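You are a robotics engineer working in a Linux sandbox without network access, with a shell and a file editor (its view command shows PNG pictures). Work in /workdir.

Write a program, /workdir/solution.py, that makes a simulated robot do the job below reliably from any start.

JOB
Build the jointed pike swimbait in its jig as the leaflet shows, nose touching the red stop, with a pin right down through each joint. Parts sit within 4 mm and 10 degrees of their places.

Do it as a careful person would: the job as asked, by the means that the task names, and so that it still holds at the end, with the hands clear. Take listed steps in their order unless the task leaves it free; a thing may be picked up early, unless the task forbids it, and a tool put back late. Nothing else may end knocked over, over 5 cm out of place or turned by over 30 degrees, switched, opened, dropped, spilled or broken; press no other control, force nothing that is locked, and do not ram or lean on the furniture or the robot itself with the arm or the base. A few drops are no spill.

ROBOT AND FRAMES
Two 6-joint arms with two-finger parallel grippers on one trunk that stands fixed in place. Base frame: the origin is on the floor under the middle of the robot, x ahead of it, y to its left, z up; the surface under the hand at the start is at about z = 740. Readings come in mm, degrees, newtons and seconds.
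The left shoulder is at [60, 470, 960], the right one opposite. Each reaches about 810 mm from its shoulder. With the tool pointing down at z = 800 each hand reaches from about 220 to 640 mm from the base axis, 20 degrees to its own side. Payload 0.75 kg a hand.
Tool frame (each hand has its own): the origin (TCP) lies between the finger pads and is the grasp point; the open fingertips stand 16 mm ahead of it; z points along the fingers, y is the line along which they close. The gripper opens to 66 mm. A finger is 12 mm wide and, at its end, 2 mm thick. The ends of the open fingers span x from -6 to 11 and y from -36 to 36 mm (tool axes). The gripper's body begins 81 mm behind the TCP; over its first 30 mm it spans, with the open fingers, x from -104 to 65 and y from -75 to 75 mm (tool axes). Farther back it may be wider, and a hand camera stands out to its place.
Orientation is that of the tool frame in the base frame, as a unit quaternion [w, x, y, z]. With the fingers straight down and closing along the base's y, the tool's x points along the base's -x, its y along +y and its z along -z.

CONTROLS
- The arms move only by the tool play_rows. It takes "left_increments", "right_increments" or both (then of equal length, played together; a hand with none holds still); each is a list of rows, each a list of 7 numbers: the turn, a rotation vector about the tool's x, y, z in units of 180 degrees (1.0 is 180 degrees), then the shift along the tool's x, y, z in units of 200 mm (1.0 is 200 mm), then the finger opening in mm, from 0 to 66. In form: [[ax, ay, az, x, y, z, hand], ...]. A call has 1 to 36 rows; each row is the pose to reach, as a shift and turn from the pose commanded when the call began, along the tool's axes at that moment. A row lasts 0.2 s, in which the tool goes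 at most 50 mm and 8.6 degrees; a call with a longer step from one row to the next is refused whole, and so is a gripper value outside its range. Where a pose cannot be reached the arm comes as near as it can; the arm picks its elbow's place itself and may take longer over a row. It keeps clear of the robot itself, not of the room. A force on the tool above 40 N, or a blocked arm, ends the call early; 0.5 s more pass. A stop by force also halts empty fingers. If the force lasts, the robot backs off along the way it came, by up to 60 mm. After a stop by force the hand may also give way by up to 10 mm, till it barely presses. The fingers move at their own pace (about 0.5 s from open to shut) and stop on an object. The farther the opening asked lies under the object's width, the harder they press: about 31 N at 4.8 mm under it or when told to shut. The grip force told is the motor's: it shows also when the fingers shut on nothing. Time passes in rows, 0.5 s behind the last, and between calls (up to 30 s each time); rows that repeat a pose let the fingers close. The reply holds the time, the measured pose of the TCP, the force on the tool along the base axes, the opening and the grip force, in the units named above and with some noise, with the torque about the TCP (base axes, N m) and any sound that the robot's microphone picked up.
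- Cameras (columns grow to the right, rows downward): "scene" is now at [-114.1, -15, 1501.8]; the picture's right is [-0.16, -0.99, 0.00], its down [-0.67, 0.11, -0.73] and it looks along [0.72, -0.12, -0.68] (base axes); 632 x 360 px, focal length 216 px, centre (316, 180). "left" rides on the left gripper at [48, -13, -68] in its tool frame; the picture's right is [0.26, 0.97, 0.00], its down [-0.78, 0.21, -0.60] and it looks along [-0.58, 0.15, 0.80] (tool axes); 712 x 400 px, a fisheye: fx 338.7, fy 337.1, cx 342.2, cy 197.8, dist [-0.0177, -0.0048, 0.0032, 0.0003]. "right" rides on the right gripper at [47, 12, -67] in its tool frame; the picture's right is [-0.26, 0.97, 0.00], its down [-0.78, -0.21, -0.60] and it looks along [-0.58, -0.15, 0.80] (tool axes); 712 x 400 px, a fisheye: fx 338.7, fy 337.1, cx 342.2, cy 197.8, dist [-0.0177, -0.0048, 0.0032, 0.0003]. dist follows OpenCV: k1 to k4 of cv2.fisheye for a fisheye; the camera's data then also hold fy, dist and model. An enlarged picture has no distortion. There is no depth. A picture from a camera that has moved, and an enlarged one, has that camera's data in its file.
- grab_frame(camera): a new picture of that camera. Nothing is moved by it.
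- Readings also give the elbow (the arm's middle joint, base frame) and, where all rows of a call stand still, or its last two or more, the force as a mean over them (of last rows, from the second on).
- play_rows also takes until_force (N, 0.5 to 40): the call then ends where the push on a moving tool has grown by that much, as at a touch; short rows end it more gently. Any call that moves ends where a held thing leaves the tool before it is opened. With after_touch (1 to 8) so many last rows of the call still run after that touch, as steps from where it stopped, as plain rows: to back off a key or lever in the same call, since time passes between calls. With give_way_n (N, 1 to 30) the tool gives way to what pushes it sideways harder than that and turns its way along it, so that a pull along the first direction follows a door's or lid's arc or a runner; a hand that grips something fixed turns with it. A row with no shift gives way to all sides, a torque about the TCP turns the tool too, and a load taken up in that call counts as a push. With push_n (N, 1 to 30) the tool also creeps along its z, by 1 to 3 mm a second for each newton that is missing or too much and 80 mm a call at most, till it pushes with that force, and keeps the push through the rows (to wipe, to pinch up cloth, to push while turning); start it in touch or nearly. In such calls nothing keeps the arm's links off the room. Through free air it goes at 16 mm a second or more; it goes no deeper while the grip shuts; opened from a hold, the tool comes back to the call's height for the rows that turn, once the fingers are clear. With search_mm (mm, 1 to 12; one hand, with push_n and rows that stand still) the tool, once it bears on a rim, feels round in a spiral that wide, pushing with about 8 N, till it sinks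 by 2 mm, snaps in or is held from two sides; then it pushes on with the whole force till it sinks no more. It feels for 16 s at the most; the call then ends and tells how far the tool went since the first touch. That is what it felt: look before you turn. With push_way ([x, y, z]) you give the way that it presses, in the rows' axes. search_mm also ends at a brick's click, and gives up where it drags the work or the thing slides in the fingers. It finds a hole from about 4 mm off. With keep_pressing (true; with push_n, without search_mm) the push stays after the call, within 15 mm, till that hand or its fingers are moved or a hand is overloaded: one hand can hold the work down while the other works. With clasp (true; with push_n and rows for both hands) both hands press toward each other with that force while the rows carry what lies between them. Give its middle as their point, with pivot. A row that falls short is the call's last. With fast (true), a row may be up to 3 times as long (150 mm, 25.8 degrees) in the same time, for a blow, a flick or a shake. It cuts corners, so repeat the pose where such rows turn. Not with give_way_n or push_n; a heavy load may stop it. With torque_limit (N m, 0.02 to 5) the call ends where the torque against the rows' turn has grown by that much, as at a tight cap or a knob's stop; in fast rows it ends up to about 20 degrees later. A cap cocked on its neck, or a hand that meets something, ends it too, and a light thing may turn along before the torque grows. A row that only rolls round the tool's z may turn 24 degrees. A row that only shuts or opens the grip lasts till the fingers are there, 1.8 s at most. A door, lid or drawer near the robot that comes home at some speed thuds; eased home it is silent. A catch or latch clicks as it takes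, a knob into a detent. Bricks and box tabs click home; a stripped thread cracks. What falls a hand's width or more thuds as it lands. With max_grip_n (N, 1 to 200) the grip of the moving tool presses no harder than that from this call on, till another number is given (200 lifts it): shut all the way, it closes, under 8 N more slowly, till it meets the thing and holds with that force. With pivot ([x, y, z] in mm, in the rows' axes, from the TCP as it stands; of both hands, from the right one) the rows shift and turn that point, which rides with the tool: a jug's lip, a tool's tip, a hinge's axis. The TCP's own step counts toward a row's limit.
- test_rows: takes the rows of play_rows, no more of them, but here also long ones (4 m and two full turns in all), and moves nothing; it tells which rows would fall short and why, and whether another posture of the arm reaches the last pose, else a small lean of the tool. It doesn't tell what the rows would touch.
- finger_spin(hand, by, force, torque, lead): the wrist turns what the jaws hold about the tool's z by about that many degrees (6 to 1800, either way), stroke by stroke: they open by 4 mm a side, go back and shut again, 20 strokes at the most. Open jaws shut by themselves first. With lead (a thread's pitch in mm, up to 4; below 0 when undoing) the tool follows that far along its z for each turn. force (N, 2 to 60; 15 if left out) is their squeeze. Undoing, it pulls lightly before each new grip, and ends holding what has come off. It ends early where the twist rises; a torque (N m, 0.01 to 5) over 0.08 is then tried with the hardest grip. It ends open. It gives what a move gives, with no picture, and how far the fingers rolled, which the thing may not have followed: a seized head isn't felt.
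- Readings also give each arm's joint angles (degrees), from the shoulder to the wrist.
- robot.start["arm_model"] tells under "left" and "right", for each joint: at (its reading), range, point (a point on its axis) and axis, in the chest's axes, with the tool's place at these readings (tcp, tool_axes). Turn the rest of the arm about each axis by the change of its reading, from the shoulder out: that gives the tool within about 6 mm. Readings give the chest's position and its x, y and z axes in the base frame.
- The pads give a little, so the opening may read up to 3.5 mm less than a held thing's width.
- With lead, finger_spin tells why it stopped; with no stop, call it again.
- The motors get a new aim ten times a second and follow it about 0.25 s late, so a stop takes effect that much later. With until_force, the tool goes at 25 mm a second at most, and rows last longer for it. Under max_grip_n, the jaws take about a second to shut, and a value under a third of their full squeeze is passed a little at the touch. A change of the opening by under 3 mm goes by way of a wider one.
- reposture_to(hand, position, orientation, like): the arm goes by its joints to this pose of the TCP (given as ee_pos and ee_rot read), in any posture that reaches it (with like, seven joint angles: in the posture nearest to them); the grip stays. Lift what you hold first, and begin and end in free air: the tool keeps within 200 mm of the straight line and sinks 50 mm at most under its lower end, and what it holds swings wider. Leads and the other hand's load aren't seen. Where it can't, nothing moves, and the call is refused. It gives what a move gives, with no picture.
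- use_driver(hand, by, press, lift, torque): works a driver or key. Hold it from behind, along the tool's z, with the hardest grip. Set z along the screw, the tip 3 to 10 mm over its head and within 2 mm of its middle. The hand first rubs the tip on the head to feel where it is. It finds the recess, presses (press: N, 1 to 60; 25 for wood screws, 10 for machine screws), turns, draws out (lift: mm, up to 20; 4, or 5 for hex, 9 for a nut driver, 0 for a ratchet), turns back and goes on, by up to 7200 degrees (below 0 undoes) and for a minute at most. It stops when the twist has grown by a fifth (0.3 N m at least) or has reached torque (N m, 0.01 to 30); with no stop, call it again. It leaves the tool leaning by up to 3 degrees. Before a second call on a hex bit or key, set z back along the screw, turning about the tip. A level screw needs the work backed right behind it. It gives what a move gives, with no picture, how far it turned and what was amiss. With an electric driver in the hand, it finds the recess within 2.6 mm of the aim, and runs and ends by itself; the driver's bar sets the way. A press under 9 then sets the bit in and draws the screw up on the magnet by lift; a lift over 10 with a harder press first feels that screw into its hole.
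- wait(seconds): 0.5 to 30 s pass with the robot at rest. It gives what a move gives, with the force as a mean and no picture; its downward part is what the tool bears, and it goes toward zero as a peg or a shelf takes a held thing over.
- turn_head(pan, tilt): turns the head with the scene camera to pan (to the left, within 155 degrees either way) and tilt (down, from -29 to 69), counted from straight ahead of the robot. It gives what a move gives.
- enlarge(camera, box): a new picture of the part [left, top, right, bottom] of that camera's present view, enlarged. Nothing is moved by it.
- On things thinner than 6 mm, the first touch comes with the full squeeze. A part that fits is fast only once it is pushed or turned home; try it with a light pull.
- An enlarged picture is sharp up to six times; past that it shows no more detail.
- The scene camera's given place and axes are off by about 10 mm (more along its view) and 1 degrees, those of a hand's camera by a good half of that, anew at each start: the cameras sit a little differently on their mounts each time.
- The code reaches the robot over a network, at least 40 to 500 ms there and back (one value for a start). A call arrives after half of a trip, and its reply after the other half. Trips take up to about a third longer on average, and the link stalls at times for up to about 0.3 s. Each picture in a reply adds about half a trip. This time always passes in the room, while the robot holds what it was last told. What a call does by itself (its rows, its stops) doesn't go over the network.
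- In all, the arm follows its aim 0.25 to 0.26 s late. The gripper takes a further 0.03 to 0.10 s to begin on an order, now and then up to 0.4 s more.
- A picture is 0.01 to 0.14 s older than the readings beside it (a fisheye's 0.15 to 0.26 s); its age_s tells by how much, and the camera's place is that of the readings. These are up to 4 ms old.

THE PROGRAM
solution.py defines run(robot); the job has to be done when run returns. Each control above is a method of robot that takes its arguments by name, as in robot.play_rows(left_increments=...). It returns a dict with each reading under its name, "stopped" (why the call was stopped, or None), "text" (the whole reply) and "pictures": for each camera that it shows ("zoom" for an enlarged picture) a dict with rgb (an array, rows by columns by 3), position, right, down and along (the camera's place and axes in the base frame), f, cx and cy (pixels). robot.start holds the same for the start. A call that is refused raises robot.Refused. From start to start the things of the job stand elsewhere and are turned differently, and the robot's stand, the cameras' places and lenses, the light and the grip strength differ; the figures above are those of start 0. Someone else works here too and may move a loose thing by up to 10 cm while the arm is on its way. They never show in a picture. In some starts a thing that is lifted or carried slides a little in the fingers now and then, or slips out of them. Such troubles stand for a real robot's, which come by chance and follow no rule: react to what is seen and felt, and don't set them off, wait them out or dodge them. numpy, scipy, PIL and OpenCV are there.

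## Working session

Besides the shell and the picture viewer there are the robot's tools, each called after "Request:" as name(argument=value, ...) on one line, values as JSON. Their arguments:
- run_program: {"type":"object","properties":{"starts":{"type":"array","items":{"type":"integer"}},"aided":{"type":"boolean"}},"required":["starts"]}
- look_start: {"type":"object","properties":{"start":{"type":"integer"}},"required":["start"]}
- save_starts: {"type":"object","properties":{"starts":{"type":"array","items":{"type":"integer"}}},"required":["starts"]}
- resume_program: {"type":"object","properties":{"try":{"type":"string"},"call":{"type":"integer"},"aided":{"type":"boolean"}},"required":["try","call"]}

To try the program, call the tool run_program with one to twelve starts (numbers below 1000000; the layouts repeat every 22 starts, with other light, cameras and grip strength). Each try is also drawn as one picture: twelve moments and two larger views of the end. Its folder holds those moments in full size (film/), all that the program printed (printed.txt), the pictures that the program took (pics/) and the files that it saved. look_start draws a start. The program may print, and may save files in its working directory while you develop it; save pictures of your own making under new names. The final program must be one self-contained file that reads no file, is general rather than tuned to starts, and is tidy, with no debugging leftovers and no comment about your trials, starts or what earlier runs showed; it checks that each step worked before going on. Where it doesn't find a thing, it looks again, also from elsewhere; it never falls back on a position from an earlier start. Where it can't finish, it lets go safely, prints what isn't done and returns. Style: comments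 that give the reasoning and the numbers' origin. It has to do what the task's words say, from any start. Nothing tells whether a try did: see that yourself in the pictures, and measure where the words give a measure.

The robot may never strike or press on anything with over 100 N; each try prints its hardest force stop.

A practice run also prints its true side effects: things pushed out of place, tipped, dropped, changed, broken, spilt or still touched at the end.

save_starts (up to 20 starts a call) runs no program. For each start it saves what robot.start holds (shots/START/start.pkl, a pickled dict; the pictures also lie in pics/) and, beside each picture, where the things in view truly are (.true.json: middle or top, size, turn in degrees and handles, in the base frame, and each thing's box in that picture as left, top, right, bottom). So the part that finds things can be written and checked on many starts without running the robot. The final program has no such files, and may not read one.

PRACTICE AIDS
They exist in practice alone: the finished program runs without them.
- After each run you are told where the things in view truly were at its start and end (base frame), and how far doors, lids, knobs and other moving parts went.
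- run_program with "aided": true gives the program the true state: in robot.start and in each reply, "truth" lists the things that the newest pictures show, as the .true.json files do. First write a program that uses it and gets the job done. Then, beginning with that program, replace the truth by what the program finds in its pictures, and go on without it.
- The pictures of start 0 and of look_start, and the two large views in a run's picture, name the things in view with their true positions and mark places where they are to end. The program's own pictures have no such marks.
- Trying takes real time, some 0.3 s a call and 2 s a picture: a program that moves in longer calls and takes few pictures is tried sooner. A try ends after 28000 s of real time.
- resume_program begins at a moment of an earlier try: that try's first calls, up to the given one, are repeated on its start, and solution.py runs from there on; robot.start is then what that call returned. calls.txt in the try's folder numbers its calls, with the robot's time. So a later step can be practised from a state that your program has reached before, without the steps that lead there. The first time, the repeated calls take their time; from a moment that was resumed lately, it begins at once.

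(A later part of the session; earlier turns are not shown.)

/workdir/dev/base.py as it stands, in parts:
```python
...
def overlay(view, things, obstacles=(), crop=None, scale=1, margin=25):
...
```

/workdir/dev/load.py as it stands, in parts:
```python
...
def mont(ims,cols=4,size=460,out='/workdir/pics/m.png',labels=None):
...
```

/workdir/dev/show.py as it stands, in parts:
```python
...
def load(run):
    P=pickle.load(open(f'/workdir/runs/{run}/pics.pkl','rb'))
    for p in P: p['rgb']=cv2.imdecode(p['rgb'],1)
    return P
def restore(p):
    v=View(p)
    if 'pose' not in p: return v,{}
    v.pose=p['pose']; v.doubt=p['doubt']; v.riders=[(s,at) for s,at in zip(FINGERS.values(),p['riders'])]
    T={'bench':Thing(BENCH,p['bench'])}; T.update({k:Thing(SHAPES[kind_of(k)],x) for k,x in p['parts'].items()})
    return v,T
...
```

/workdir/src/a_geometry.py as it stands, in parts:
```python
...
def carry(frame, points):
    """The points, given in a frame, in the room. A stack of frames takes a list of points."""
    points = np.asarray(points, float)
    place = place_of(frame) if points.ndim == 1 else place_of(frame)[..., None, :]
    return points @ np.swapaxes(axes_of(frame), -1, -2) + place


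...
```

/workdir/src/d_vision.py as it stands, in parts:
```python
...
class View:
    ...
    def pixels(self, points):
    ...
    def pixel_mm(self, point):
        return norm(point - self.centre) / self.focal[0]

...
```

```bash
cd /workdir && cat src/h_*.py src/i_*.py
```

```text
# ---------------------------------------------------------------------------------------------
# Looking, travelling, taking and leaving.
# ---------------------------------------------------------------------------------------------


def kind_of(name):
    return name.rstrip(' 123')


class Hands:
    """Both arms and the cameras at work in the room."""

    def __init__(self, robot):
        self.link = Link(robot)
        self.arms = [Arm(self.link, side) for side in ('left', 'right')]
        self.room = self.scene_lens = None
        self.scene_fix = np.eye(4)  # takes the scene camera's given pose to the one that suits the bench
        self.built = []  # the names of the parts that are in their places

    @property
    def anchors(self):
        return [self.room.bench, *(self.room.parts[name] for name in self.built)]

    # ----- travelling

    def travel(self, arm, goal):
        """Takes a hand through free air to a pose; the other hand makes way if need be."""
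        angles = self.room.route(arm, goal)
        other = self.room.other_than(arm)
        if angles is None and not self.is_parked(other):
            self.park(other)
            angles = self.room.route(arm, goal)
        if angles is None:
            raise Trouble(f'no free way for the {arm.side} arm')
        arm.sweep(angles)
        self.check_hold(arm)

    @staticmethod
    def parking(arm):
        """Beside the table's work area and out of the scene camera's view of it."""
        return pose([330, 540 * arm.outward, 1000], DOWN)

    def is_parked(self, arm):
        return norm(place_of(arm.reading) - place_of(self.parking(arm))) < 80

    def park(self, arm):
        if not self.is_parked(arm):
            angles = self.room.route(arm, self.parking(arm)) if self.room else None
            if angles is None:
                start, end = arm.joints(arm.reading), arm.joints(self.parking(arm))
                angles = start + np.linspace(0, 1, 13)[1:, None] * (end - start)
            arm.sweep(angles)

    def make_room(self, arm, tools):
        """Parks the other hand if it is near any of the poses that this one is going to."""
        if self.room.gaps_to_other(arm, np.array(tools)).min() < 30:
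            self.park(self.room.other_than(arm))

    # ----- the scene camera

    def scene_view(self, point, width):
        lens = self.scene_lens
        middle, half = lens.pixels(carry(inverse(self.scene_fix), point)), width / 2 / lens.pixel_mm(point)
        half = np.array([half, half * lens.size[1] / lens.size[0]])
        middle = np.clip(middle, half, lens.size - half)
        view = View(self.link.picture('scene', [int(n) for n in (*(middle - half), *(middle + half))]))
        view.pose = self.scene_fix @ view.pose
        return view

    def find_room(self):
        """Finds the bench, looking straight ahead first, and notes the parts that stand in its holders."""
        for pan, tilt in ((5, 50), (-15, 45), (25, 45), (5, 60)):
            self.link.call('turn_head', pan=pan, tilt=tilt)
            self.scene_lens = View(self.link.picture('scene'))
            mats = patches(colour_masks(self.scene_lens)[0], 300)
            for middle in (self.scene_lens.on_level(mat.mean(0), BOARD_Z) for mat in mats):
                if not 250 < middle[0] < 900:
                    continue
                view = self.scene_view(middle, 1100)
                given = view.pose
                bench = find_bench(view)
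                if bench:
                    self.scene_fix, self.room = view.pose @ inverse(given), Room(bench, self.arms)
                    for name, place in HOLDERS.items():
                        self.room.parts[name] = Thing(SHAPES[kind_of(name)], bench.pose @ pose(place), slack([1, 1, 0.7], 4))
                    return view
        raise Trouble('the board with the jig is nowhere to be seen')

    def survey(self, overview=None):
        """Finds the segments that are not built in yet."""
        room = self.room
        if overview is None:
            for arm in self.arms:
                self.park(arm)
            overview = self.scene_view(carry(room.bench.pose, [127, 20, 0]), 1100)
        wanted = [name for name in SEGMENTS if name not in self.built]
        for name in wanted:
            room.parts.pop(name, None)
        spots = self.green_spots(overview)
        while spots and wanted:
            view = self.scene_view(spots[0], 470)
            in_sight = [spot for spot in self.green_spots(view) if view.shows(spot, 60)]
            spots = [spot for spot in spots[1:] if not view.shows(spot, 70)]
            for _ in range(len(wanted) + len(in_sight)):
                if not in_sight or not wanted:
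                    break
                spot = in_sight.pop(0)
                found = {name: recognise(view, room.bench, view.pixels(spot), self.free_green(view), SHAPES[name], room.things)
                         for name in wanted}
                name = max(found, key=lambda name: found[name][0])
                if found[name][0] > 0.55:
                    room.parts[name] = found[name][1]
                    wanted.remove(name)
                    # Two segments that touch make one patch: what is left of it is the other one.
                    in_sight = [spot for spot in self.green_spots(view) if view.shows(spot, 60)]

    def free_green(self, view):
        green = colour_masks(view)[1]
        for name, part in self.room.parts.items():
            if name in SEGMENTS:
                green &= cv2.dilate(np.uint8(view.cover(part)), np.ones((5, 5))) == 0
        return green

    def green_spots(self, view):
        """The middles of green patches that no known segment explains and that aren't on the leaflet."""
        spots = []
        for patch in patches(self.free_green(view), 12):
            spot = view.on_level(patch.mean(0), BOARD_Z + 15)
            x, y, _ = carry(inverse(self.room.bench.pose), spot)
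            if len(patch) * view.pixel_mm(spot) ** 2 > 200 and -260 < y < (190 if -190 < x < 430 else 300):
                spots.append(spot)
        return spots

    # ----- the hands' cameras

    def align(self, view, reach, rolls=(0,), scales=(1,)):
        """Moves a view till the bench and what is built lie right in it; tells how well they do."""
        believed, anchors, things = beliefs(view), self.anchors, self.room.things
        view.pose = inverse(slide(view, anchors, reach, things, rolls, scales)[0]) @ view.pose
        if reach > 20:
            view.pose = inverse(slide(view, anchors, 12, things, (-2, 0, 2), (0.97, 1, 1.03))[0]) @ view.pose
        fit([view], anchors, believed, min(reach, 7), things)
        shares, lengths = np.transpose([view.match(anchor, things) for anchor in anchors])
        return shares @ lengths / (lengths.sum() + 20)

    def look(self, arm, point=None, width=None):
        """A picture from a hand, set right against the bench. The arm learns from it where it is."""
        view = arm.look(point, width)
        believed = view.pose, view.doubt
        # How far off the things ahead may show, from the doubt in the camera's place and aim.
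        blur = np.sqrt(np.trace(view.doubt[:3, :3])) + 150 * np.sqrt(np.trace(view.doubt[3:, 3:]))
        for reach in (min(4 + 2 * blur, 60), 60):
            wide = reach > 20
            if self.align(view, reach, *([(-8, -4, 0, 4, 8), (0.92, 1, 1.08)] if wide else [])) > 0.4:
                arm.learn(view)
                break
            view.pose, view.doubt = believed
        return view

    def prepare(self, arm):
        """Finds the camera's mount, and the arm's errors from two views of the jig."""
        jig = carry(self.room.bench.pose, [[60 if arm.side == 'left' else 240, y, 0] for y in (-20, 20)])
        arm.opening, sight, mounted = OPEN, None, False
        for looks in range(1, 6):
            self.travel(arm, next(tool for tool in self.room.viewpoints(arm, jig + 50 * Z, sight)))
            mounted = mounted or arm.find_mount(arm.look())
            sight = self.look(arm).pose[:3, 2]
            if mounted and looks >= 2 and arm.is_placed():
                return
        raise Trouble(f"the {arm.side} hand's camera can't make out the jig")

    def track(self, views, part, reach):
        """Fits a part that should be within reach mm of its believed pose; tells how well it shows."""
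        believed, things = beliefs(part), self.room.things
        part.pose = slide(views[0], [part], reach, things)[0] @ part.pose
        fit(views, [part], believed, 3, things)
        return match(views, part, things)

    def measure_grip(self, arm, views):
        """The pads fix the held part across them; along them it may have shifted and turned."""
        part = arm.held
        part.doubt = slack([2.5, 0.8, 2.5], [3, 8, 3], axes_of(arm.tool))
        if self.track(views, part, 8) < 0.45:
            raise Trouble(f"the part in the {arm.side} hand isn't where it should be")
        arm.grip = inverse(arm.tool) @ part.pose

    # ----- taking and leaving

    def check_hold(self, arm):
        if arm.held and arm.width < 0.3 * arm.held_width - 0.5:
            arm.held = None
            raise Trouble(f'a part has slipped out of the {arm.side} hand')

    def take(self, name, plan, rise):
        """Looks at a part from above its grasp, then grips and lifts it. False if it had moved."""
        arm, part, grasps = plan.arm, self.room.parts[name], GRASPS[kind_of(name)]
        planned = part.pose
        self.make_room(arm, [plan.take, shifted(plan.take, rise * Z)])
        arm.opening = OPEN
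        self.travel(arm, shifted(plan.take, 55 * Z))
        views = [self.look(arm)]
        if name not in SEGMENTS:
            views = [self.look(arm, part.centre, 90)]
        else:
            part.doubt = part.doubt + slack(3, 2)
        if self.track(views, part, 12 if name in SEGMENTS else 3) < 0.55:
            del self.room.parts[name]
            return False
        point = carry(planned, grasps.points[plan.grasp])
        moved = carry(part.pose, grasps.points[plan.grasp]) - point
        goal = part.pose @ inverse(planned) @ plan.take if name in SEGMENTS else shifted(plan.take, moved)
        if norm(moved) > 8 or angle_between(goal, plan.take) > 10:
            return False
        arm.opening = wide_enough(plan.width)
        arm.settle(shifted(goal, 28 * Z), within=2.5, height=6)
        arm.settle(shifted(goal, 6 * Z), within=1.5, height=3)
        arm.settle(goal, within=1.2, height=1.2)
        arm.set_fingers(0)
        if not plan.width - 4 < arm.width < plan.width + 3 or arm.width < 0.6:
            arm.set_fingers(wide_enough(plan.width))
            arm.glide(shifted(goal, 55 * Z))
            raise Trouble(f'the fingers shut to {arm.width:.1f} mm instead of on the {name}')
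        # The pads have centred the part and turned it square to them.
        grip, point = inverse(arm.tool) @ part.pose, grasps.points[plan.grasp]
        if kind_of(name) == 'pin':
            swing = np.cross(grip[:3, 2], unit(grip[:3, 2] * [1, 0, 1]))
        else:
            swing = np.cross(axes_of(grip) @ grasps.poses[plan.grasp][:3, 1], Y)
        grip = shifted(turned_about(grip, spin(swing), carry(grip, point)), -carry(grip, point) * Y)
        arm.held, arm.grip, arm.held_width = part, grip, plan.width
        arm.glide(shifted(goal, 22 * Z), step=5)
        arm.glide(shifted(goal, rise * Z), step=15)
        self.check_hold(arm)
        return True

    def release(self, arm, width):
        """Opens the fingers a little, where they are, and lifts them clear."""
        arm.held = None
        arm.set_fingers(wide_enough(width))
        arm.glide(shifted(arm.tool, 55 * Z), step=12)

    def lower(self, arm, place):
        """Lets the held part down on its place. The grip eases, so that the part can lie flat."""
        part = arm.held
        point = carry(arm.grip, part.pivot)
        for height, within in ((14, 2.0), (3, 1.0)):
            arm.settle(shifted(place, height * Z) @ inverse(arm.grip), point, within, height / 3 + 0.5)
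        arm.glide(shifted(place, -1.5 * Z) @ inverse(arm.grip), step=2)
        arm.set_fingers(0, force=4)


# ---------------------------------------------------------------------------------------------
# The job, in the leaflet's order.
# ---------------------------------------------------------------------------------------------

STEPS = ('head', 'chest', 'pin 1', 'belly', 'pin 2', 'tail', 'pin 3', 'tail fin', 'dorsal fin')
SPINS = pose(axes=turn(Z, np.arange(0, 360, 10)))  # a pin may be turned any way about its shaft
ASKEW = list(itertools.product((0, -8, 8, -16, 16, -24, 24), (0, -12, 12, -24, 24)))

# For each part that goes into a hole: its leading point, and how far that goes down from the rim.
ENTRIES = {'pin': ([0, 0, -PIN_LENGTH], PIN_LENGTH - PIN_HEAD), 'tail fin': ([0, 0, -10.3], 24.0),
           'dorsal fin': ([0, 0, -13], 14.0)}


class Job(Hands):
    def host_of(self, name):
        """The segment that a pin or fin goes into."""
        return SEGMENTS[int(name[-1]) - 1] if kind_of(name) == 'pin' else 'tail'

    def place_for(self, name):
        """Where a part belongs, going by where the parts before it have come to lie."""
        bench, parts = self.room.bench.pose, self.room.parts
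        if name == 'head':
            return bench
        if name in SEGMENTS:
            ahead = SEGMENTS[SEGMENTS.index(name) - 1]
            x, y, _ = carry(inverse(bench) @ parts[ahead].pose, [HOLE_X[ahead], 0, 20])
            return bench @ pose([x - EYE_X, y, 0])
        host = self.host_of(name)
        spot = {'pin': [HOLE_X.get(host), 0, SEAT_Z + PIN_HEAD], 'tail fin': [BEAD_SLOT_X, 0, 21.6],
                'dorsal fin': [DORSAL_SLOT_X, 0, 40]}[kind_of(name)]
        return parts[host].pose @ pose(spot)

    def fetch(self, name, goal):
        """Gets a part into a hand that can bring it to a station, by way of relays if need be."""
        for _ in range(8):
            if name not in self.room.parts:
                self.survey()
            if name not in self.room.parts:
                raise Trouble(f'the {name} is nowhere to be seen')
            part, kind = self.room.parts[name], kind_of(name)
            start = Station(part.pose @ SPINS) if kind == 'pin' else Station(part.pose, ASKEW)
            plan = next_carry(self.room, part, kind, start, goal)
            if not self.take(name, plan, 60):
                continue
            arm = plan.arm
            self.make_room(arm, [plan.leave, shifted(plan.leave, 60 * Z)])
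            self.travel(arm, shifted(plan.leave, 52 * Z))
            if plan.station is goal:
                return plan
            self.measure_grip(arm, [self.look(arm)])
            self.lower(arm, plan.station.poses[0])
            self.release(arm, plan.width)
            part.pose, part.doubt = plan.station.poses[0], slack([3, 3, 1], 4)
        raise Trouble(f'the {name} keeps getting away')

    def add_segment(self, name):
        """Sets a segment down in the channel behind its place and slides it home."""
        # The tongue reaches 12 mm into the fork, and has to come down clear of it.
        run_up = pose([7 if name == 'head' else 20, 0, 0])
        plan = self.fetch(name, Station(self.place_for(name) @ run_up))
        arm, part = plan.arm, self.room.parts[name]
        self.measure_grip(arm, [self.look(arm)])
        place = self.place_for(name)
        arm.settle(shifted(place @ run_up, 16 * Z) @ inverse(arm.grip), within=2.5, height=4)
        self.measure_grip(arm, [self.look(arm)])
        self.lower(arm, place @ run_up)
        self.slide_home(arm, place)
        self.release(arm, plan.width)
        part.pose, part.doubt = place, slack([3, 2, 0.3], [2, 0.5, 3], axes_of(place))
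        self.track([self.look(arm)], part, 10)
        self.built.append(name)

    def slide_home(self, arm, place):
        """Slides the lightly held segment along the floor; at the end it slips a little in the fingers."""
        along = place[:3, 0]
        goal = shifted(place, -1.5 * Z - 1.5 * along) @ inverse(arm.grip)
        left = (place_of(arm.tool) - place_of(goal)) @ along
        for behind in [*np.arange(left - 6, 2, -6), 0, 0]:
            arm.glide(shifted(goal, behind * along), step=2)

    def watch(self, arm, points):
        """Brings the other hand to look at some points from the side."""
        watcher = self.room.other_than(arm)
        watcher.opening = OPEN
        for tool in itertools.islice(self.room.viewpoints(watcher, points, points.mean(0) - place_of(arm.tool @ arm.mount)), 6):
            angles = self.room.route(watcher, tool)
            if angles is not None:
                watcher.sweep(angles)
                self.look(watcher)
                return watcher
        raise Trouble('the other hand finds no place to watch from')

    def sight(self, name, arm, watcher):
        """Measures the held part against the segment that it goes into, with both hands' cameras."""
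        part, host = arm.held, self.room.parts[self.host_of(name)]
        middle = (part.centre + place_of(self.place_for(name))) / 2
        views = [self.look(hand, middle, 95) for hand in (watcher, arm)]
        self.measure_grip(arm, views)
        host.doubt = slack([1, 1, 0.2], [1, 0.3, 1], axes_of(host.pose))
        part.doubt = slack(1, 3)
        fit(views, [part, *self.anchors], beliefs(part, host, *views), 1, self.room.things)
        arm.grip = inverse(views[1].pose @ inverse(arm.mount)) @ part.pose
        arm.learn(views[1])
        return views

    def tool_for(self, name, arm, height):
        """The tool's pose that holds the part so many mm straight over its place."""
        place = self.place_for(name)
        if kind_of(name) == 'pin':
            swing = spin(np.cross(arm.held.pose[:3, 2], place[:3, 2]))
            place = pose(place_of(place), swing @ axes_of(arm.held.pose))
        return place @ pose(height * Z) @ inverse(arm.grip)

    def add_insert(self, name):
        kind = kind_of(name)
        tip, depth = ENTRIES[kind]
        place = shifted(self.place_for(name), (6 if kind == 'pin' else 2) * Z)
        plan = self.fetch(name, Station(place @ SPINS if kind == 'pin' else place))
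        arm, part = plan.arm, self.room.parts[name]
        self.look(arm)
        rim = carry(self.place_for(name), tip) + depth * Z
        watcher = self.watch(arm, np.array([rim + 4 * Z, rim + 15 * Z, rim + 30 * Z]))
        self.sight(name, arm, watcher)
        arm.settle(self.tool_for(name, arm, depth + 9), carry(arm.grip, tip), 1.0, 2.5)
        self.sight(name, arm, watcher)
        for _ in range(4):
            arm.settle(self.tool_for(name, arm, depth + 2.5), carry(arm.grip, tip), 0.5, 1.0, 12)
            self.sight(name, arm, watcher)
            if norm((carry(part.pose, tip) - carry(self.place_for(name), tip))[:2]) > 0.7:
                continue
            arm.push(-7 * Z)
            self.sight(name, arm, watcher)
            if (carry(part.pose, tip) - carry(self.place_for(name), tip))[2] < depth - 2:
                break
            arm.glide(self.tool_for(name, arm, depth + 5))
        else:
            raise Trouble(f"the {name} doesn't find its hole")
        for height in [*np.arange(depth - 10, 4, -6), 4 if kind == 'pin' else 0]:
            arm.glide(self.tool_for(name, arm, height), step=2)
        self.sight(name, arm, watcher)
        self.release(arm, plan.width)
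        part.pose, part.doubt = self.place_for(name), slack([0.5, 0.5, 5], 3)
        self.track([self.look(watcher, part.centre, 95)], part, 6)
        self.built.append(name)

    def begin(self):
        for arm in self.arms:
            self.park(arm)
        self.survey(self.find_room())
        for arm in reversed(self.arms):
            self.prepare(arm)
            if arm.side == 'right':
                self.park(arm)

    def step(self, name):
        if name in SEGMENTS:
            self.add_segment(name)
        else:
            self.add_insert(name)

    def work(self):
        if self.room is None:
            self.begin()
        for name in STEPS:
            if name not in self.built:
                self.step(name)
        for arm in self.arms:
            self.park(arm)


def run(robot):
    Job(robot).work()
```

```bash
cd /workdir && cat dev/dbg.py dev/show.py dev/base.py dev/build.py dev/res.py
```

```text
# ===== development trailer =====
import pickle, traceback, base64, zlib, os, time as _time, io as _io
np.set_printoptions(precision=1, suppress=True, linewidth=200)
class DBG: calls=0; job=None; n=0; pics=[]; out=None; resume=None; stop=None; truth={}
def note(*a):
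    print('%4d %6.1f'%(DBG.calls,DBG.job.link.readings['time']),*a,file=DBG.out,flush=True)
def _b(P):
    if DBG.job.room is None: return place_of(P)
    P=inverse(DBG.job.room.bench.pose)@P; return '%s r%s'%(place_of(P),np.degrees(rotation_vector(P)))
def _name(t):
    return next((k for k,v in DBG.job.room.parts.items() if v is t),'?')
_call=Link.call
def call(self,control,**k):
    r=_call(self,control,**k); DBG.calls+=1
    for t in r.get('truth') or []: DBG.truth[t['name']]=t
    if r.get('stopped') or 'sound' in r.get('text','') or 'heard' in r.get('text',''): note('REPLY',control,r.get('stopped'),[l for l in r['text'].splitlines() if not l.startswith(('left_','right_','chest','head','time'))])
    return r
Link.call=call
_picture=Link.picture
def picture(self,camera,box=None):
    p=_picture(self,camera,box); DBG.pics.append(dict(p,rgb=cv2.imencode('.png',np.asarray(p['rgb'],np.uint8))[1],cam=camera,call=DBG.calls,truth=self.readings.get('truth'))); return p
Link.picture=picture
_vinit=View.__init__
def vinit(self,p): _vinit(self,p); self.index=len(DBG.pics)-1
View.__init__=vinit
def keep(view,tag):
    room=DBG.job.room
    if view.index>=0: DBG.pics[view.index].update(pose=view.pose,tag=tag,bench=room.bench.pose,parts={k:t.pose for k,t in room.parts.items()},riders=[at for _,at in view.riders],doubt=view.doubt)
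def wrap(cls,name,before=None,after=None):
    f=getattr(cls,name)
    def g(self,*a,**k):
        m=before(self,*a,**k) if before else None
        r=f(self,*a,**k)
        if after: after(self,r,m,*a,**k)
        return r
    setattr(cls,name,g)
def _F(a): return 'F%s w%.1f g%.0f'%(np.array(a.link.readings[a.side+'_wrist_force']),a.width,a.link.readings[a.side+'_grasp_force'])
def _held(a): return (' held '+_b(a.held.pose)) if a.held else ''
def _miss(a,goal,point=(2.5,0,11)): return (carry(a.tool,point)-carry(goal,point))@axes_of(DBG.job.room.bench.pose)
wrap(Arm,'settle',lambda s,*a,**k:DBG.calls,lambda s,r,m,goal,point=(2.5,0,11),*a,**k:note('settle',s.side[0],r,DBG.calls-m,'miss',_miss(s,goal,point),_F(s)))
wrap(Arm,'glide',None,lambda s,r,m,goal,*a,**k:note('   glide',s.side[0],'miss',_miss(s,goal),_F(s),_held(s)))
wrap(Arm,'push',None,lambda s,r,m,*a,**k:note('   push',s.side[0],_F(s),_held(s)))
wrap(Arm,'set_fingers',None,lambda s,r,m,*a,**k:note('fingers',s.side[0],_F(s)))
wrap(Arm,'find_mount',None,lambda s,r,m,*a,**k:note('mount',s.side[0],r,place_of(s.mount)))
wrap(Hands,'travel',None,lambda s,r,m,a,goal:note('travel',a.side[0],_b(goal),'miss',_miss(a,goal),'q',a.joints(a.reading).round(),_F(a)))
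wrap(Hands,'align',lambda s,v,*a,**k:v.pose,lambda s,r,m,v,reach,*a,**k:(note('   align pic',v.index,'reach %.0f score %.2f'%(reach,r),'moved',twist_between(m,v.pose,[0,0,120])*[1,1,1,57,57,57]),keep(v,'align')))
wrap(Hands,'track',lambda s,v,p,*a,**k:p.pose,lambda s,r,m,vs,p,*a,**k:(note('track',_name(p),'pics',[v.index for v in vs],'%.2f'%r,_b(p.pose),'moved',twist_between(m,p.pose,p.pivot)*[1,1,1,57,57,57]),[keep(v,'track') for v in vs]))
wrap(Hands,'survey',None,lambda s,r,m,*a,**k:note('survey',*['%s %s;'%(n,_b(s.room.parts[n].pose)) for n in SEGMENTS if n in s.room.parts]))
wrap(Hands,'take',lambda s,n,p,*a,**k:note('take',n,p.arm.side,'grasp',p.grasp,'tilt %.0f>%.0f'%(angle_of(p.take[:3,2],-Z),angle_of(p.leave[:3,2],-Z)),'to',_b(p.station.poses[0])),None)
def _sighted(s,vs,m,name,arm,*a,**k):
    tip=ENTRIES[kind_of(name)][0]; B=axes_of(s.room.bench.pose)
    note('SIGHT',name,[v.index for v in vs],'tip',(carry(arm.held.pose,tip)-carry(s.place_for(name),tip))@B,'axis',np.degrees(arm.held.pose[:3,2]@B)[:2],'host',_b(s.room.parts[s.host_of(name)].pose),['%.2f'%v.match(arm.held,s.room.things)[0] for v in vs]); [keep(v,'sight') for v in vs]
wrap(Job,'sight',None,_sighted)
class _P(pickle.Pickler):
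    def persistent_id(self,o):
        if isinstance(o,Link): return 'link'
        if o is BENCH: return 'bench'
        if isinstance(o,Shape): return next(('shape '+k for k,v in SHAPES.items() if v is o),None)
        if isinstance(o,type) and o.__name__ in('Job','Arm','Room','Thing','View','Shape'): return 'class '+o.__name__
    def reducer_override(self,o):
        if isinstance(o,(Job,Arm,Room,Thing,View,Shape)):
            d=dict(o.__dict__)
            if isinstance(o,View): d.update(rgb=None,pyramid=None,fields={})
            return (object.__new__,(type(o),),d)
        return NotImplemented
def checkpoint(job,tag):
    f=_io.BytesIO(); _P(f).dump(job); open('state_%d.pkl'%DBG.calls,'wb').write(f.getvalue()); note('=== CHECKPOINT',tag)
def _step(s,name):
    checkpoint(s,name)
    if DBG.stop==name: raise SystemError('stop')
wrap(Job,'step',_step,None)
def run(robot):
    DBG.out=open('log.txt','w')
    if DBG.resume:
        link=Link(robot)
        class U(pickle.Unpickler):
            def persistent_load(self,k): return link if k=='link' else BENCH if k=='bench' else SHAPES[k[6:]] if k.startswith('shape') else globals()[k[6:]]
        DBG.calls,blob=DBG.resume; DBG.job=U(_io.BytesIO(zlib.decompress(base64.b64decode(blob)))).load()
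    else: DBG.job=Job(robot)
    t0=_time.time()
    try: DBG.job.work()
    except SystemError: pass
    except Exception: note(traceback.format_exc()); print(traceback.format_exc()[-600:])
    finally:
        checkpoint(DBG.job,'end'); note('real %.0f s, %d pictures'%(_time.time()-t0,len(DBG.pics))); pickle.dump(DBG.pics,open('pics.pkl','wb'))
"""python3 dev/show.py RUN cols size idx[r] ... (r = raw, no overlay)"""
exec(open('/workdir/dev/base.py').read())
def load(run):
    P=pickle.load(open(f'/workdir/runs/{run}/pics.pkl','rb'))
    for p in P: p['rgb']=cv2.imdecode(p['rgb'],1)
    return P
def restore(p):
    v=View(p)
    if 'pose' not in p: return v,{}
    v.pose=p['pose']; v.doubt=p['doubt']; v.riders=[(s,at) for s,at in zip(FINGERS.values(),p['riders'])]
    T={'bench':Thing(BENCH,p['bench'])}; T.update({k:Thing(SHAPES[kind_of(k)],x) for k,x in p['parts'].items()})
    return v,T
if __name__=='__main__' and len(sys.argv)>4:
    P=load(sys.argv[1]); ims=[]
    for a in sys.argv[4:]:
        v,T=restore(P[int(a.rstrip('r'))])
        ims.append(v.rgb if a.endswith('r') or not T else overlay(v,[*T.values(),*(Thing(s,v.pose@at) for s,at in v.riders)]))
    mont(ims,int(sys.argv[2]),int(sys.argv[3]),labels=sys.argv[4:])
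import sys, pickle, json, time, os, glob
sys.path.insert(0, '/workdir/dev')
from load import pics, mont
for f in sorted(glob.glob('/workdir/src/[a-z]_*.py')):
    exec(compile(open(f).read(), f, 'exec'))
import plot
np.set_printoptions(precision=2, suppress=True, linewidth=200)
class FakeRobot:
    def __init__(self, s=0): self.start = pickle.load(open(f'/workdir/shots/{s}/start.pkl', 'rb'))
def overlay(view, things, obstacles=(), crop=None, scale=1, margin=25):
    pts = [view.pixels(view.outline(t, [*things, *obstacles])[0]) for t in things]
    im = view.rgb
    lo = np.zeros(2, int)
    if crop:
        a = np.vstack(pts if crop is True else pts[:crop])
        if len(a) > 3:
            c = (a.min(0)+a.max(0))/2; r = (a.max(0)-a.min(0)).max()/2+margin
            lo = (c-r).astype(int); n = int(2*r)
            im = cv2.warpAffine(im, np.c_[np.eye(2), -lo], (n, n)); scale = 712/n
    im = cv2.resize(im, None, fx=scale, fy=scale, interpolation=cv2.INTER_CUBIC)
    for k, p in enumerate(pts):
        for u, v in (p-lo+0.5)*scale-0.5:
            cv2.circle(im, (int(u*8), int(v*8)), 10, [(255, 0, 255), (0, 255, 255), (255, 255, 0), (255, 0, 0), (0, 255, 0), (255,128,0)][k % 6], -1, cv2.LINE_AA, 3)
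    return im
import glob,sys
s=''.join(open(f).read() for f in sorted(glob.glob('/workdir/src/[a-z]_*.py')))
for extra in sys.argv[1:]:
    s+='\n\n'+(open('/workdir/dev/'+extra).read() if extra.endswith('.py') else extra+'\n')
open('/workdir/solution.py','w').write(s)
compile(s,'solution.py','exec')
print(len(s.splitlines()),'lines')
"""python3 dev/res.py RUN CALL [code lines]: builds solution.py that goes on from a checkpoint"""
import sys,base64,zlib,subprocess
b=base64.b64encode(zlib.compress(open(f'/workdir/runs/{sys.argv[1]}/state_{sys.argv[2]}.pkl','rb').read())).decode()
open('/workdir/dev/_resume.py','w').write(f'DBG.resume=({sys.argv[2]},"{b}")\n')
subprocess.run(['python3','/workdir/dev/build.py','dbg.py','_resume.py',*sys.argv[3:]])
```

```bash
cd /workdir && sed -n '/CHECKPOINT pin 1/,$p' runs/016_start0/log.txt | cut -c1-220; python3 dev/show.py 016_start0 3 520 33 34 35 36 37 38
```

```text
  91  169.6 === CHECKPOINT pin 1
  91  169.6 take pin 1 right grasp 3 tilt 45>45 to [68.5 -1.3 52.7] r[ 0.2  0.3 -0.2]
  92  174.0 travel r [316.1  68.2  86.1] r[-90.6 108.   37.5] miss [-1.1 -2.1 -0.4] q [ 46.  41.  79. -56.  44.  89.] F[-3.2 -4.6  1.8] w66.2 g0
  93  174.0    align pic 29 reach 18 score 0.84 moved [-1.3  1.5 -1.2 -0.2  0.  -0.2]
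  94  174.0    align pic 30 reach 8 score 0.91 moved [ 0.2 -0.2 -0.1  0.1 -0.   0. ]
  94  174.0 track pin 1 pics [30] 0.81 [316.6  76.1  23.5] r[-2.1 -0.6  0. ] moved [ 0.2  0.5 -0.  -0.6  2.1  0. ]
  95  176.5    glide r miss [-1.7 -1.1  1.7] F[-4.1 -2.3  1.8] w23.4 g0 
  95  176.5 settle r True 1 miss [-1.7 -1.1  1.7] F[-4.1 -2.3  1.8] w23.4 g0
  96  178.1    glide r miss [ 0.1  0.7 -1.1] F[-0.6 -0.2  1.6] w23.4 g0 
  96  178.1 settle r True 1 miss [ 0.1  0.7 -1.1] F[-0.6 -0.2  1.6] w23.4 g0
  97  179.0 settle r True 1 miss [ 0.3 -0.5  0.2] F[-2.8 -2.2  1.4] w23.4 g0
  98  180.3 fingers r F[-2.7 -1.5  1.7] w6.1 g31
  99  182.1    glide r miss [ 2.2 -0.2 -3.9] F[ 3.9  2.2 -2.8] w6.1 g31  held [318.9  75.7  41.7] r[-1.4 -0.3 -0.5]
 100  183.4    glide r miss [-0.1 -0.3  1.1] F[ 0.5 -0.1 -2.9] w6.1 g31  held [316.6  75.5  84.8] r[-1.   0.5 -0.2]
 102  191.3 travel r [ 75.5  -2.6 112.2] r[-161.8   14.4   67.5] miss [1.3 2.3 2. ] q [ 48.  60.  37.  29.  45. -47.] F[-2.  -3.1  0.3] w6.1 g31
 103  191.3    align pic 31 reach 16 score 0.76 moved [ 1.  -0.5  0.4  0.5  0.1  0.4]
 106  199.2    align pic 32 reach 16 score 0.63 moved [-1.6  0.2 -0.   0.2 -0.2 -0.2]
 107  199.2    align pic 33 reach 7 score 0.72 moved [-0.8 -0.1  0.8  0.1 -0.1  0.1]
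 108  199.2    align pic 34 reach 7 score 0.79 moved [ 0.1 -0.5 -0.  -0.2  0.1 -0.1]
 108  199.2 track pin 1 pics [33, 34] 0.79 [ 70.2   1.8 108.2] r[-1.5 -0.3 89.5] moved [-0.  -0.4  1.6 -0.6  0.6 -0. ]
 108  199.2 SIGHT pin 1 [33, 34] tip [ 3.   2.9 61.7] axis [-1.   0.8] host [ 0.9 -1.5  0.8] r[-0.7  0.6 -0.3] ['0.00', '0.82']
 109  202.5    glide r miss [-0.4  0.6  1.3] F[1.  1.6 1.7] w6.1 g31  held [68.4 -0.1 90.9] r[-0.1  0.8 89.7]
 109  202.5 settle r True 1 miss [-0.3  0.7  1.3] F[1.  1.6 1.7] w6.1 g31
 110  202.5    align pic 35 reach 7 score 0.76 moved [-0.   0.1  0.2  0.  -0.   0. ]
 111  202.5    align pic 36 reach 9 score 0.76 moved [-0.5 -0.2 -0.3  0.1  0.2 -0.1]
 111  202.5 track pin 1 pics [35, 36] 0.75 [69.  -0.8 90.7] r[ 3.5  3.1 89.6] moved [ 0.2  0.8  0.1  3.6 -1.  -0. ]
 111  202.5 SIGHT pin 1 [35, 36] tip [-1.9  1.2 44.3] axis [ 4.3 -0.3] host [ 0.9 -1.6  0.8] r[-0.8  0.6 -0.2] ['0.70', '0.80']
 112  205.0    glide r miss [0.5 1.3 0.2] F[-6.2 -8.   0.4] w6.1 g31  held [69.3  0.7 83.2] r[ 0.   1.4 89.6]
 123  215.8 settle r False 12 miss [-1.7 -0.4  4.4] F[-6.2 -8.1  0.7] w6.1 g32
 124  215.8    align pic 37 reach 7 score 0.76 moved [-0.2 -0.2  0.2  0.  -0.  -0.1]
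 125  215.8    align pic 38 reach 10 score 0.75 moved [ 0.7 -0.3  0.3 -0.1 -0.  -0. ]
 125  215.8 track pin 1 pics [37, 38] 0.79 [67.6 -0.4 87.9] r[ 0.4  1.4 90.4] moved [-0.  -0.   0.2  0.6 -0.2  0. ]
 125  215.8 SIGHT pin 1 [37, 38] tip [-1.1  0.8 41.4] axis [1.2 0.7] host [ 0.8 -1.6  0.8] r[-0.9  0.7 -0.2] ['0.72', '0.85']
 131  223.0    glide r miss [-1.7  1.3  6.5] F[ 7.7  8.3 -1.9] w6.1 g31  held [67.2  0.8 89.5] r[ 0.3  1.6 90.5]
 132  223.9    glide r miss [0.  1.2 2.2] F[-1.  -2.  -0.5] w6.1 g31  held [68.9  0.7 85.1] r[ 0.2  1.  90.6]
 135  227.3    glide r miss [-3.3  1.4  9. ] F[ 8.   8.4 -1.2] w6.1 g31  held [65.6  0.8 92. ] r[ 1.2  1.4 90.5]
 136  228.4    glide r miss [-2.5  0.9  6.8] F[ 5.7  6.8 -0.7] w6.1 g31  held [66.4  0.3 89.8] r[ 0.9  1.3 90.5]
 137  229.5    glide r miss [-1.5  0.9  2.3] F[ 5.3  7.1 -1. ] w6.1 g31  held [67.4  0.3 85.3] r[ 0.4  1.4 90.3]
 137  229.5 settle r False 12 miss [-1.8  1.   2.3] F[ 5.3  7.1 -1. ] w6.1 g31
 138  229.5    align pic 39 reach 7 score 0.77 moved [ 0.2  0.2 -0.1  0.   0.   0.1]
 139  229.5    align pic 40 reach 7 score 0.75 moved [-0.2 -0.2  0.1  0.  -0.   0.1]
 139  229.5 track pin 1 pics [39, 40] 0.80 [67.4  0.1 85.4] r[ 0.8  1.4 90.4] moved [ 0.1  0.2 -0.   0.2 -0.1  0. ]
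 139  229.5 SIGHT pin 1 [39, 40] tip [-1.4  1.5 38.9] axis [1.3 0.4] host [ 0.8 -1.5  0.8] r[-0.8  0.7 -0.2] ['0.75', '0.86']
 143  235.1    glide r miss [-1.  -0.1  4.1] F[-7.2 -6.9  0.3] w6.1 g30  held [67.9 -0.8 87. ] r[ 0.3  1.3 90.7]
 151  242.8 settle r False 12 miss [0.3 1.2 2.7] F[-1.8 -1.5  1.8] w6.1 g31
 152  242.8    align pic 41 reach 7 score 0.76 moved [-0.   0.6  0.1 -0.   0.  -0. ]
 153  242.8    align pic 42 reach 7 score 0.75 moved [ 0.2  0.3 -0.1 -0.1 -0.  -0.1]
 153  242.8 track pin 1 pics [41, 42] 0.80 [68.8  0.7 85.5] r[ 0.3  1.3 90.5] moved [ 0.1  0.3 -0.1 -0.1  0.1  0. ]
 153  242.8 SIGHT pin 1 [41, 42] tip [ 0.2  2.  39.2] axis [0.9 0.6] host [ 0.9 -1.4  0.7] r[-0.9  0.8 -0.4] ['0.73', '0.86']
 156  247.4    glide r miss [-0.8  1.5  1. ] F[7.9 8.7 0.1] w6.1 g31  held [68.3  1.  83.7] r[ 0.5  1.5 90.1]
 162  253.3 settle r True 9 miss [-0.1 -0.4 -0.8] F[ 4.6  6.4 -2.2] w6.1 g31
 163  253.3    align pic 43 reach 7 score 0.76 moved [-0.1 -0.1  0.1 -0.1  0.   0. ]
 164  253.3    align pic 44 reach 7 score 0.75 moved [-0.  -0.3 -0.1  0.2  0.1  0. ]
 164  253.3 track pin 1 pics [43, 44] 0.80 [69.4 -0.8 81.8] r[ 0.1  2.  90.7] moved [-0.   0.  -0.   0.3 -0.   0. ]
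 164  253.3 SIGHT pin 1 [43, 44] tip [ 0.4  0.1 35.6] axis [1.4 1.2] host [ 1.  -1.3  0.6] r[-0.7  0.8 -0.4] ['0.77', '0.85']
 165  256.3    push r F[ 6.   4.4 -0.7] w6.1 g31  held [69.1  0.4 81. ] r[ 0.6  2.2 90.3]
 166  256.3    align pic 45 reach 7 score 0.76 moved [-0.  0.  0.  0.  0. -0.]
 167  256.3    align pic 46 reach 7 score 0.75 moved [-0.1  0.1 -0.  -0.1  0.1  0.1]
 167  256.3 track pin 1 pics [45, 46] 0.81 [69.   0.3 80.9] r[ 0.3  2.1 90.4] moved [ 0.  -0.   0.  -0.2  0.   0. ]
 167  256.3 SIGHT pin 1 [45, 46] tip [-0.2  1.2 34.8] axis [1.5 1.1] host [ 1.  -1.3  0.6] r[-0.8  0.8 -0.4] ['0.78', '0.86']
 168  258.7    glide r miss [ 0.9  0.3 -2.6] F[ 0.8  0.7 -2.1] w6.1 g31  held [70.  -0.3 82.6] r[-0.4  1.  90.3]
 168  258.7 Traceback (most recent call last):
  File "solution.py", line 1733, in run
    try: DBG.job.work()
         ~~~~~~~~~~~~^^
  File "solution.py", line 1644, in work
    self.step(name)
    ~~~~~~~~~^^^^^^
  File "solution.py", line 1685, in g
    r=f(self,*a,**k)
  File "solution.py", line 1637, in step
    self.add_insert(name)
    ~~~~~~~~~~~~~~~^^^^^^
  File "solution.py", line 1615, in add_insert
    raise Trouble(f"the {name} doesn't find its hole")
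<run_path>.Trouble: the pin 1 doesn't find its hole

 168  258.7 === CHECKPOINT end
 168  258.7 real 353 s, 47 pictures
```

View /workdir/pics/m.png

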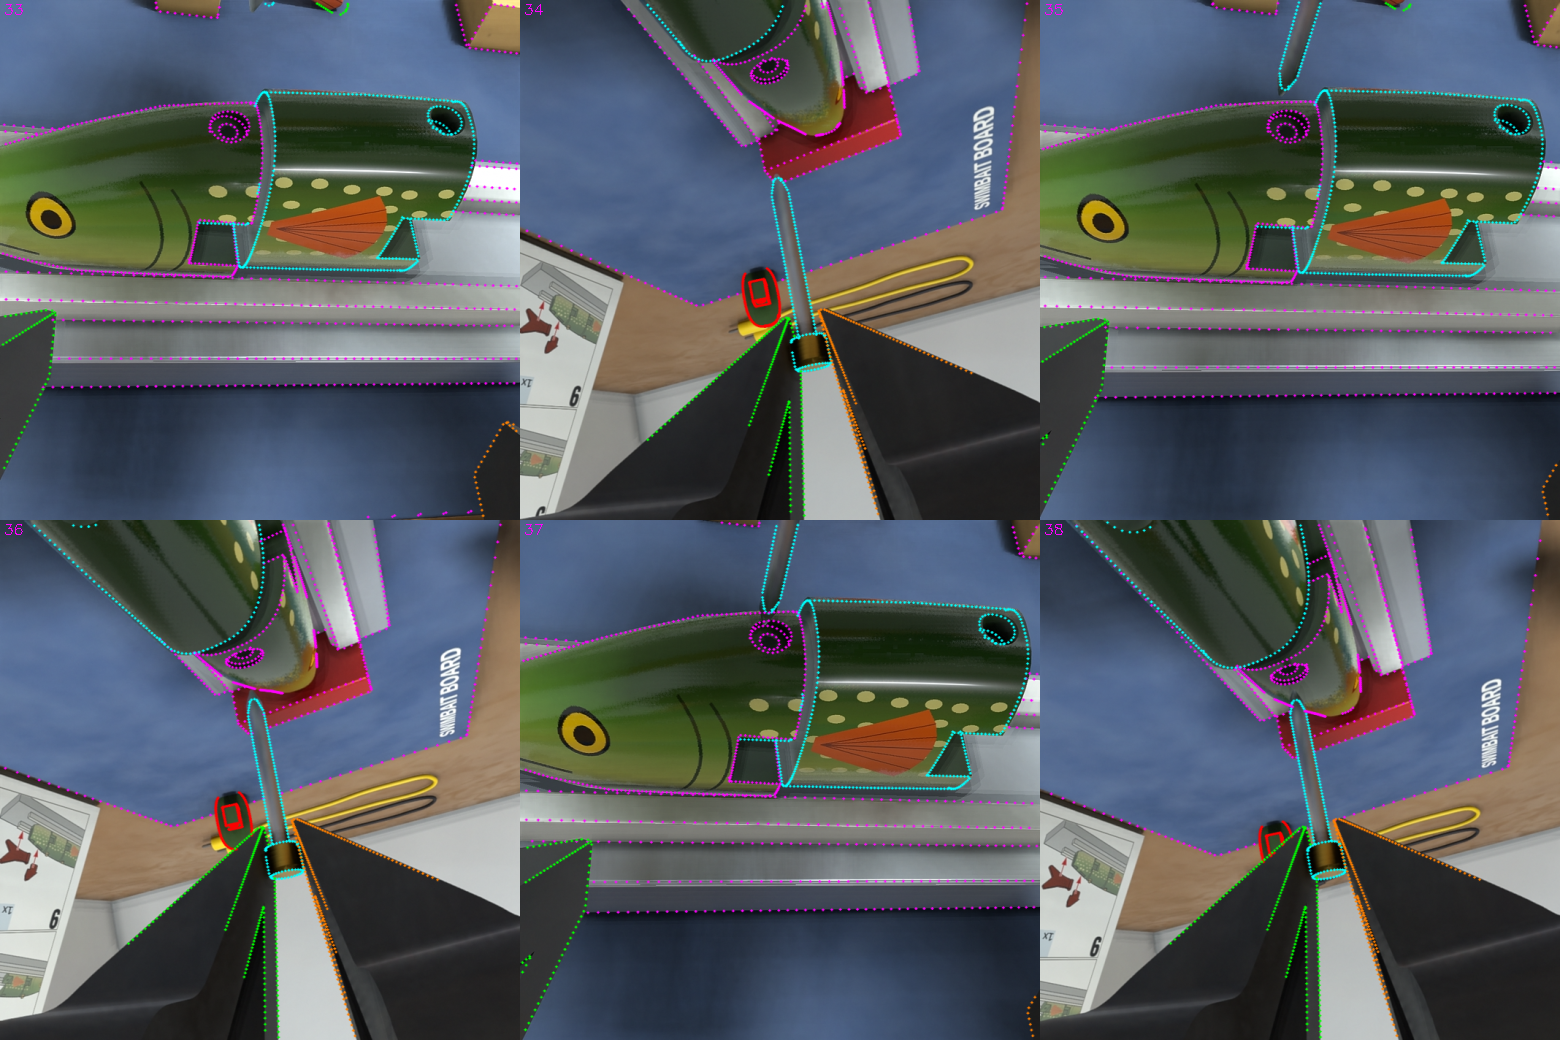

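```bash
cd /workdir && cat > dev/g1.py <<'EOF'
exec(open('/workdir/dev/show.py').read().split("if __name__")[0])
P=load('016_start0'); ims=[]
for i in (43,44,45,46):
    v,T=restore(P[i]); pin=T['pin 1']
    c=v.pixels(carry(pin.pose,[0,0,-38])); r=14/v.pixel_mm(pin.centre)
    o=overlay(v,list(T.values()),scale=1)
    print(v.rgb.shape, v.pixel_mm(pin.centre))
    for im in (v.rgb,o):
        M=np.c_[np.eye(2),-(c-r)]*(500/(2*r)); ims.append(cv2.warpAffine(im,M,(500,500),flags=cv2.INTER_CUBIC))
mont(ims,4,400)
EOF
python3 dev/g1.py; cat runs/016_start0/calls.txt | sed -n 108,126p | cut -c1-250
```

```text
(712, 712, 3) 0.15468487658054983
(712, 712, 3) 0.16019007960195053
(712, 712, 3) 0.15511530001705748
(712, 712, 3) 0.16082863365506642
108 200.6 s enlarge
109 202.5 s play_rows
110 202.8 s enlarge
111 203.3 s enlarge
112 205.0 s play_rows
113 206.0 s play_rows
114 207.0 s play_rows
115 207.9 s play_rows
116 208.9 s play_rows
117 209.8 s play_rows
118 210.7 s play_rows
119 211.8 s play_rows
120 212.7 s play_rows
121 213.9 s play_rows
122 214.8 s play_rows
123 215.8 s play_rows
124 216.0 s enlarge
125 216.6 s enlarge
126 218.1 s play_rows
```

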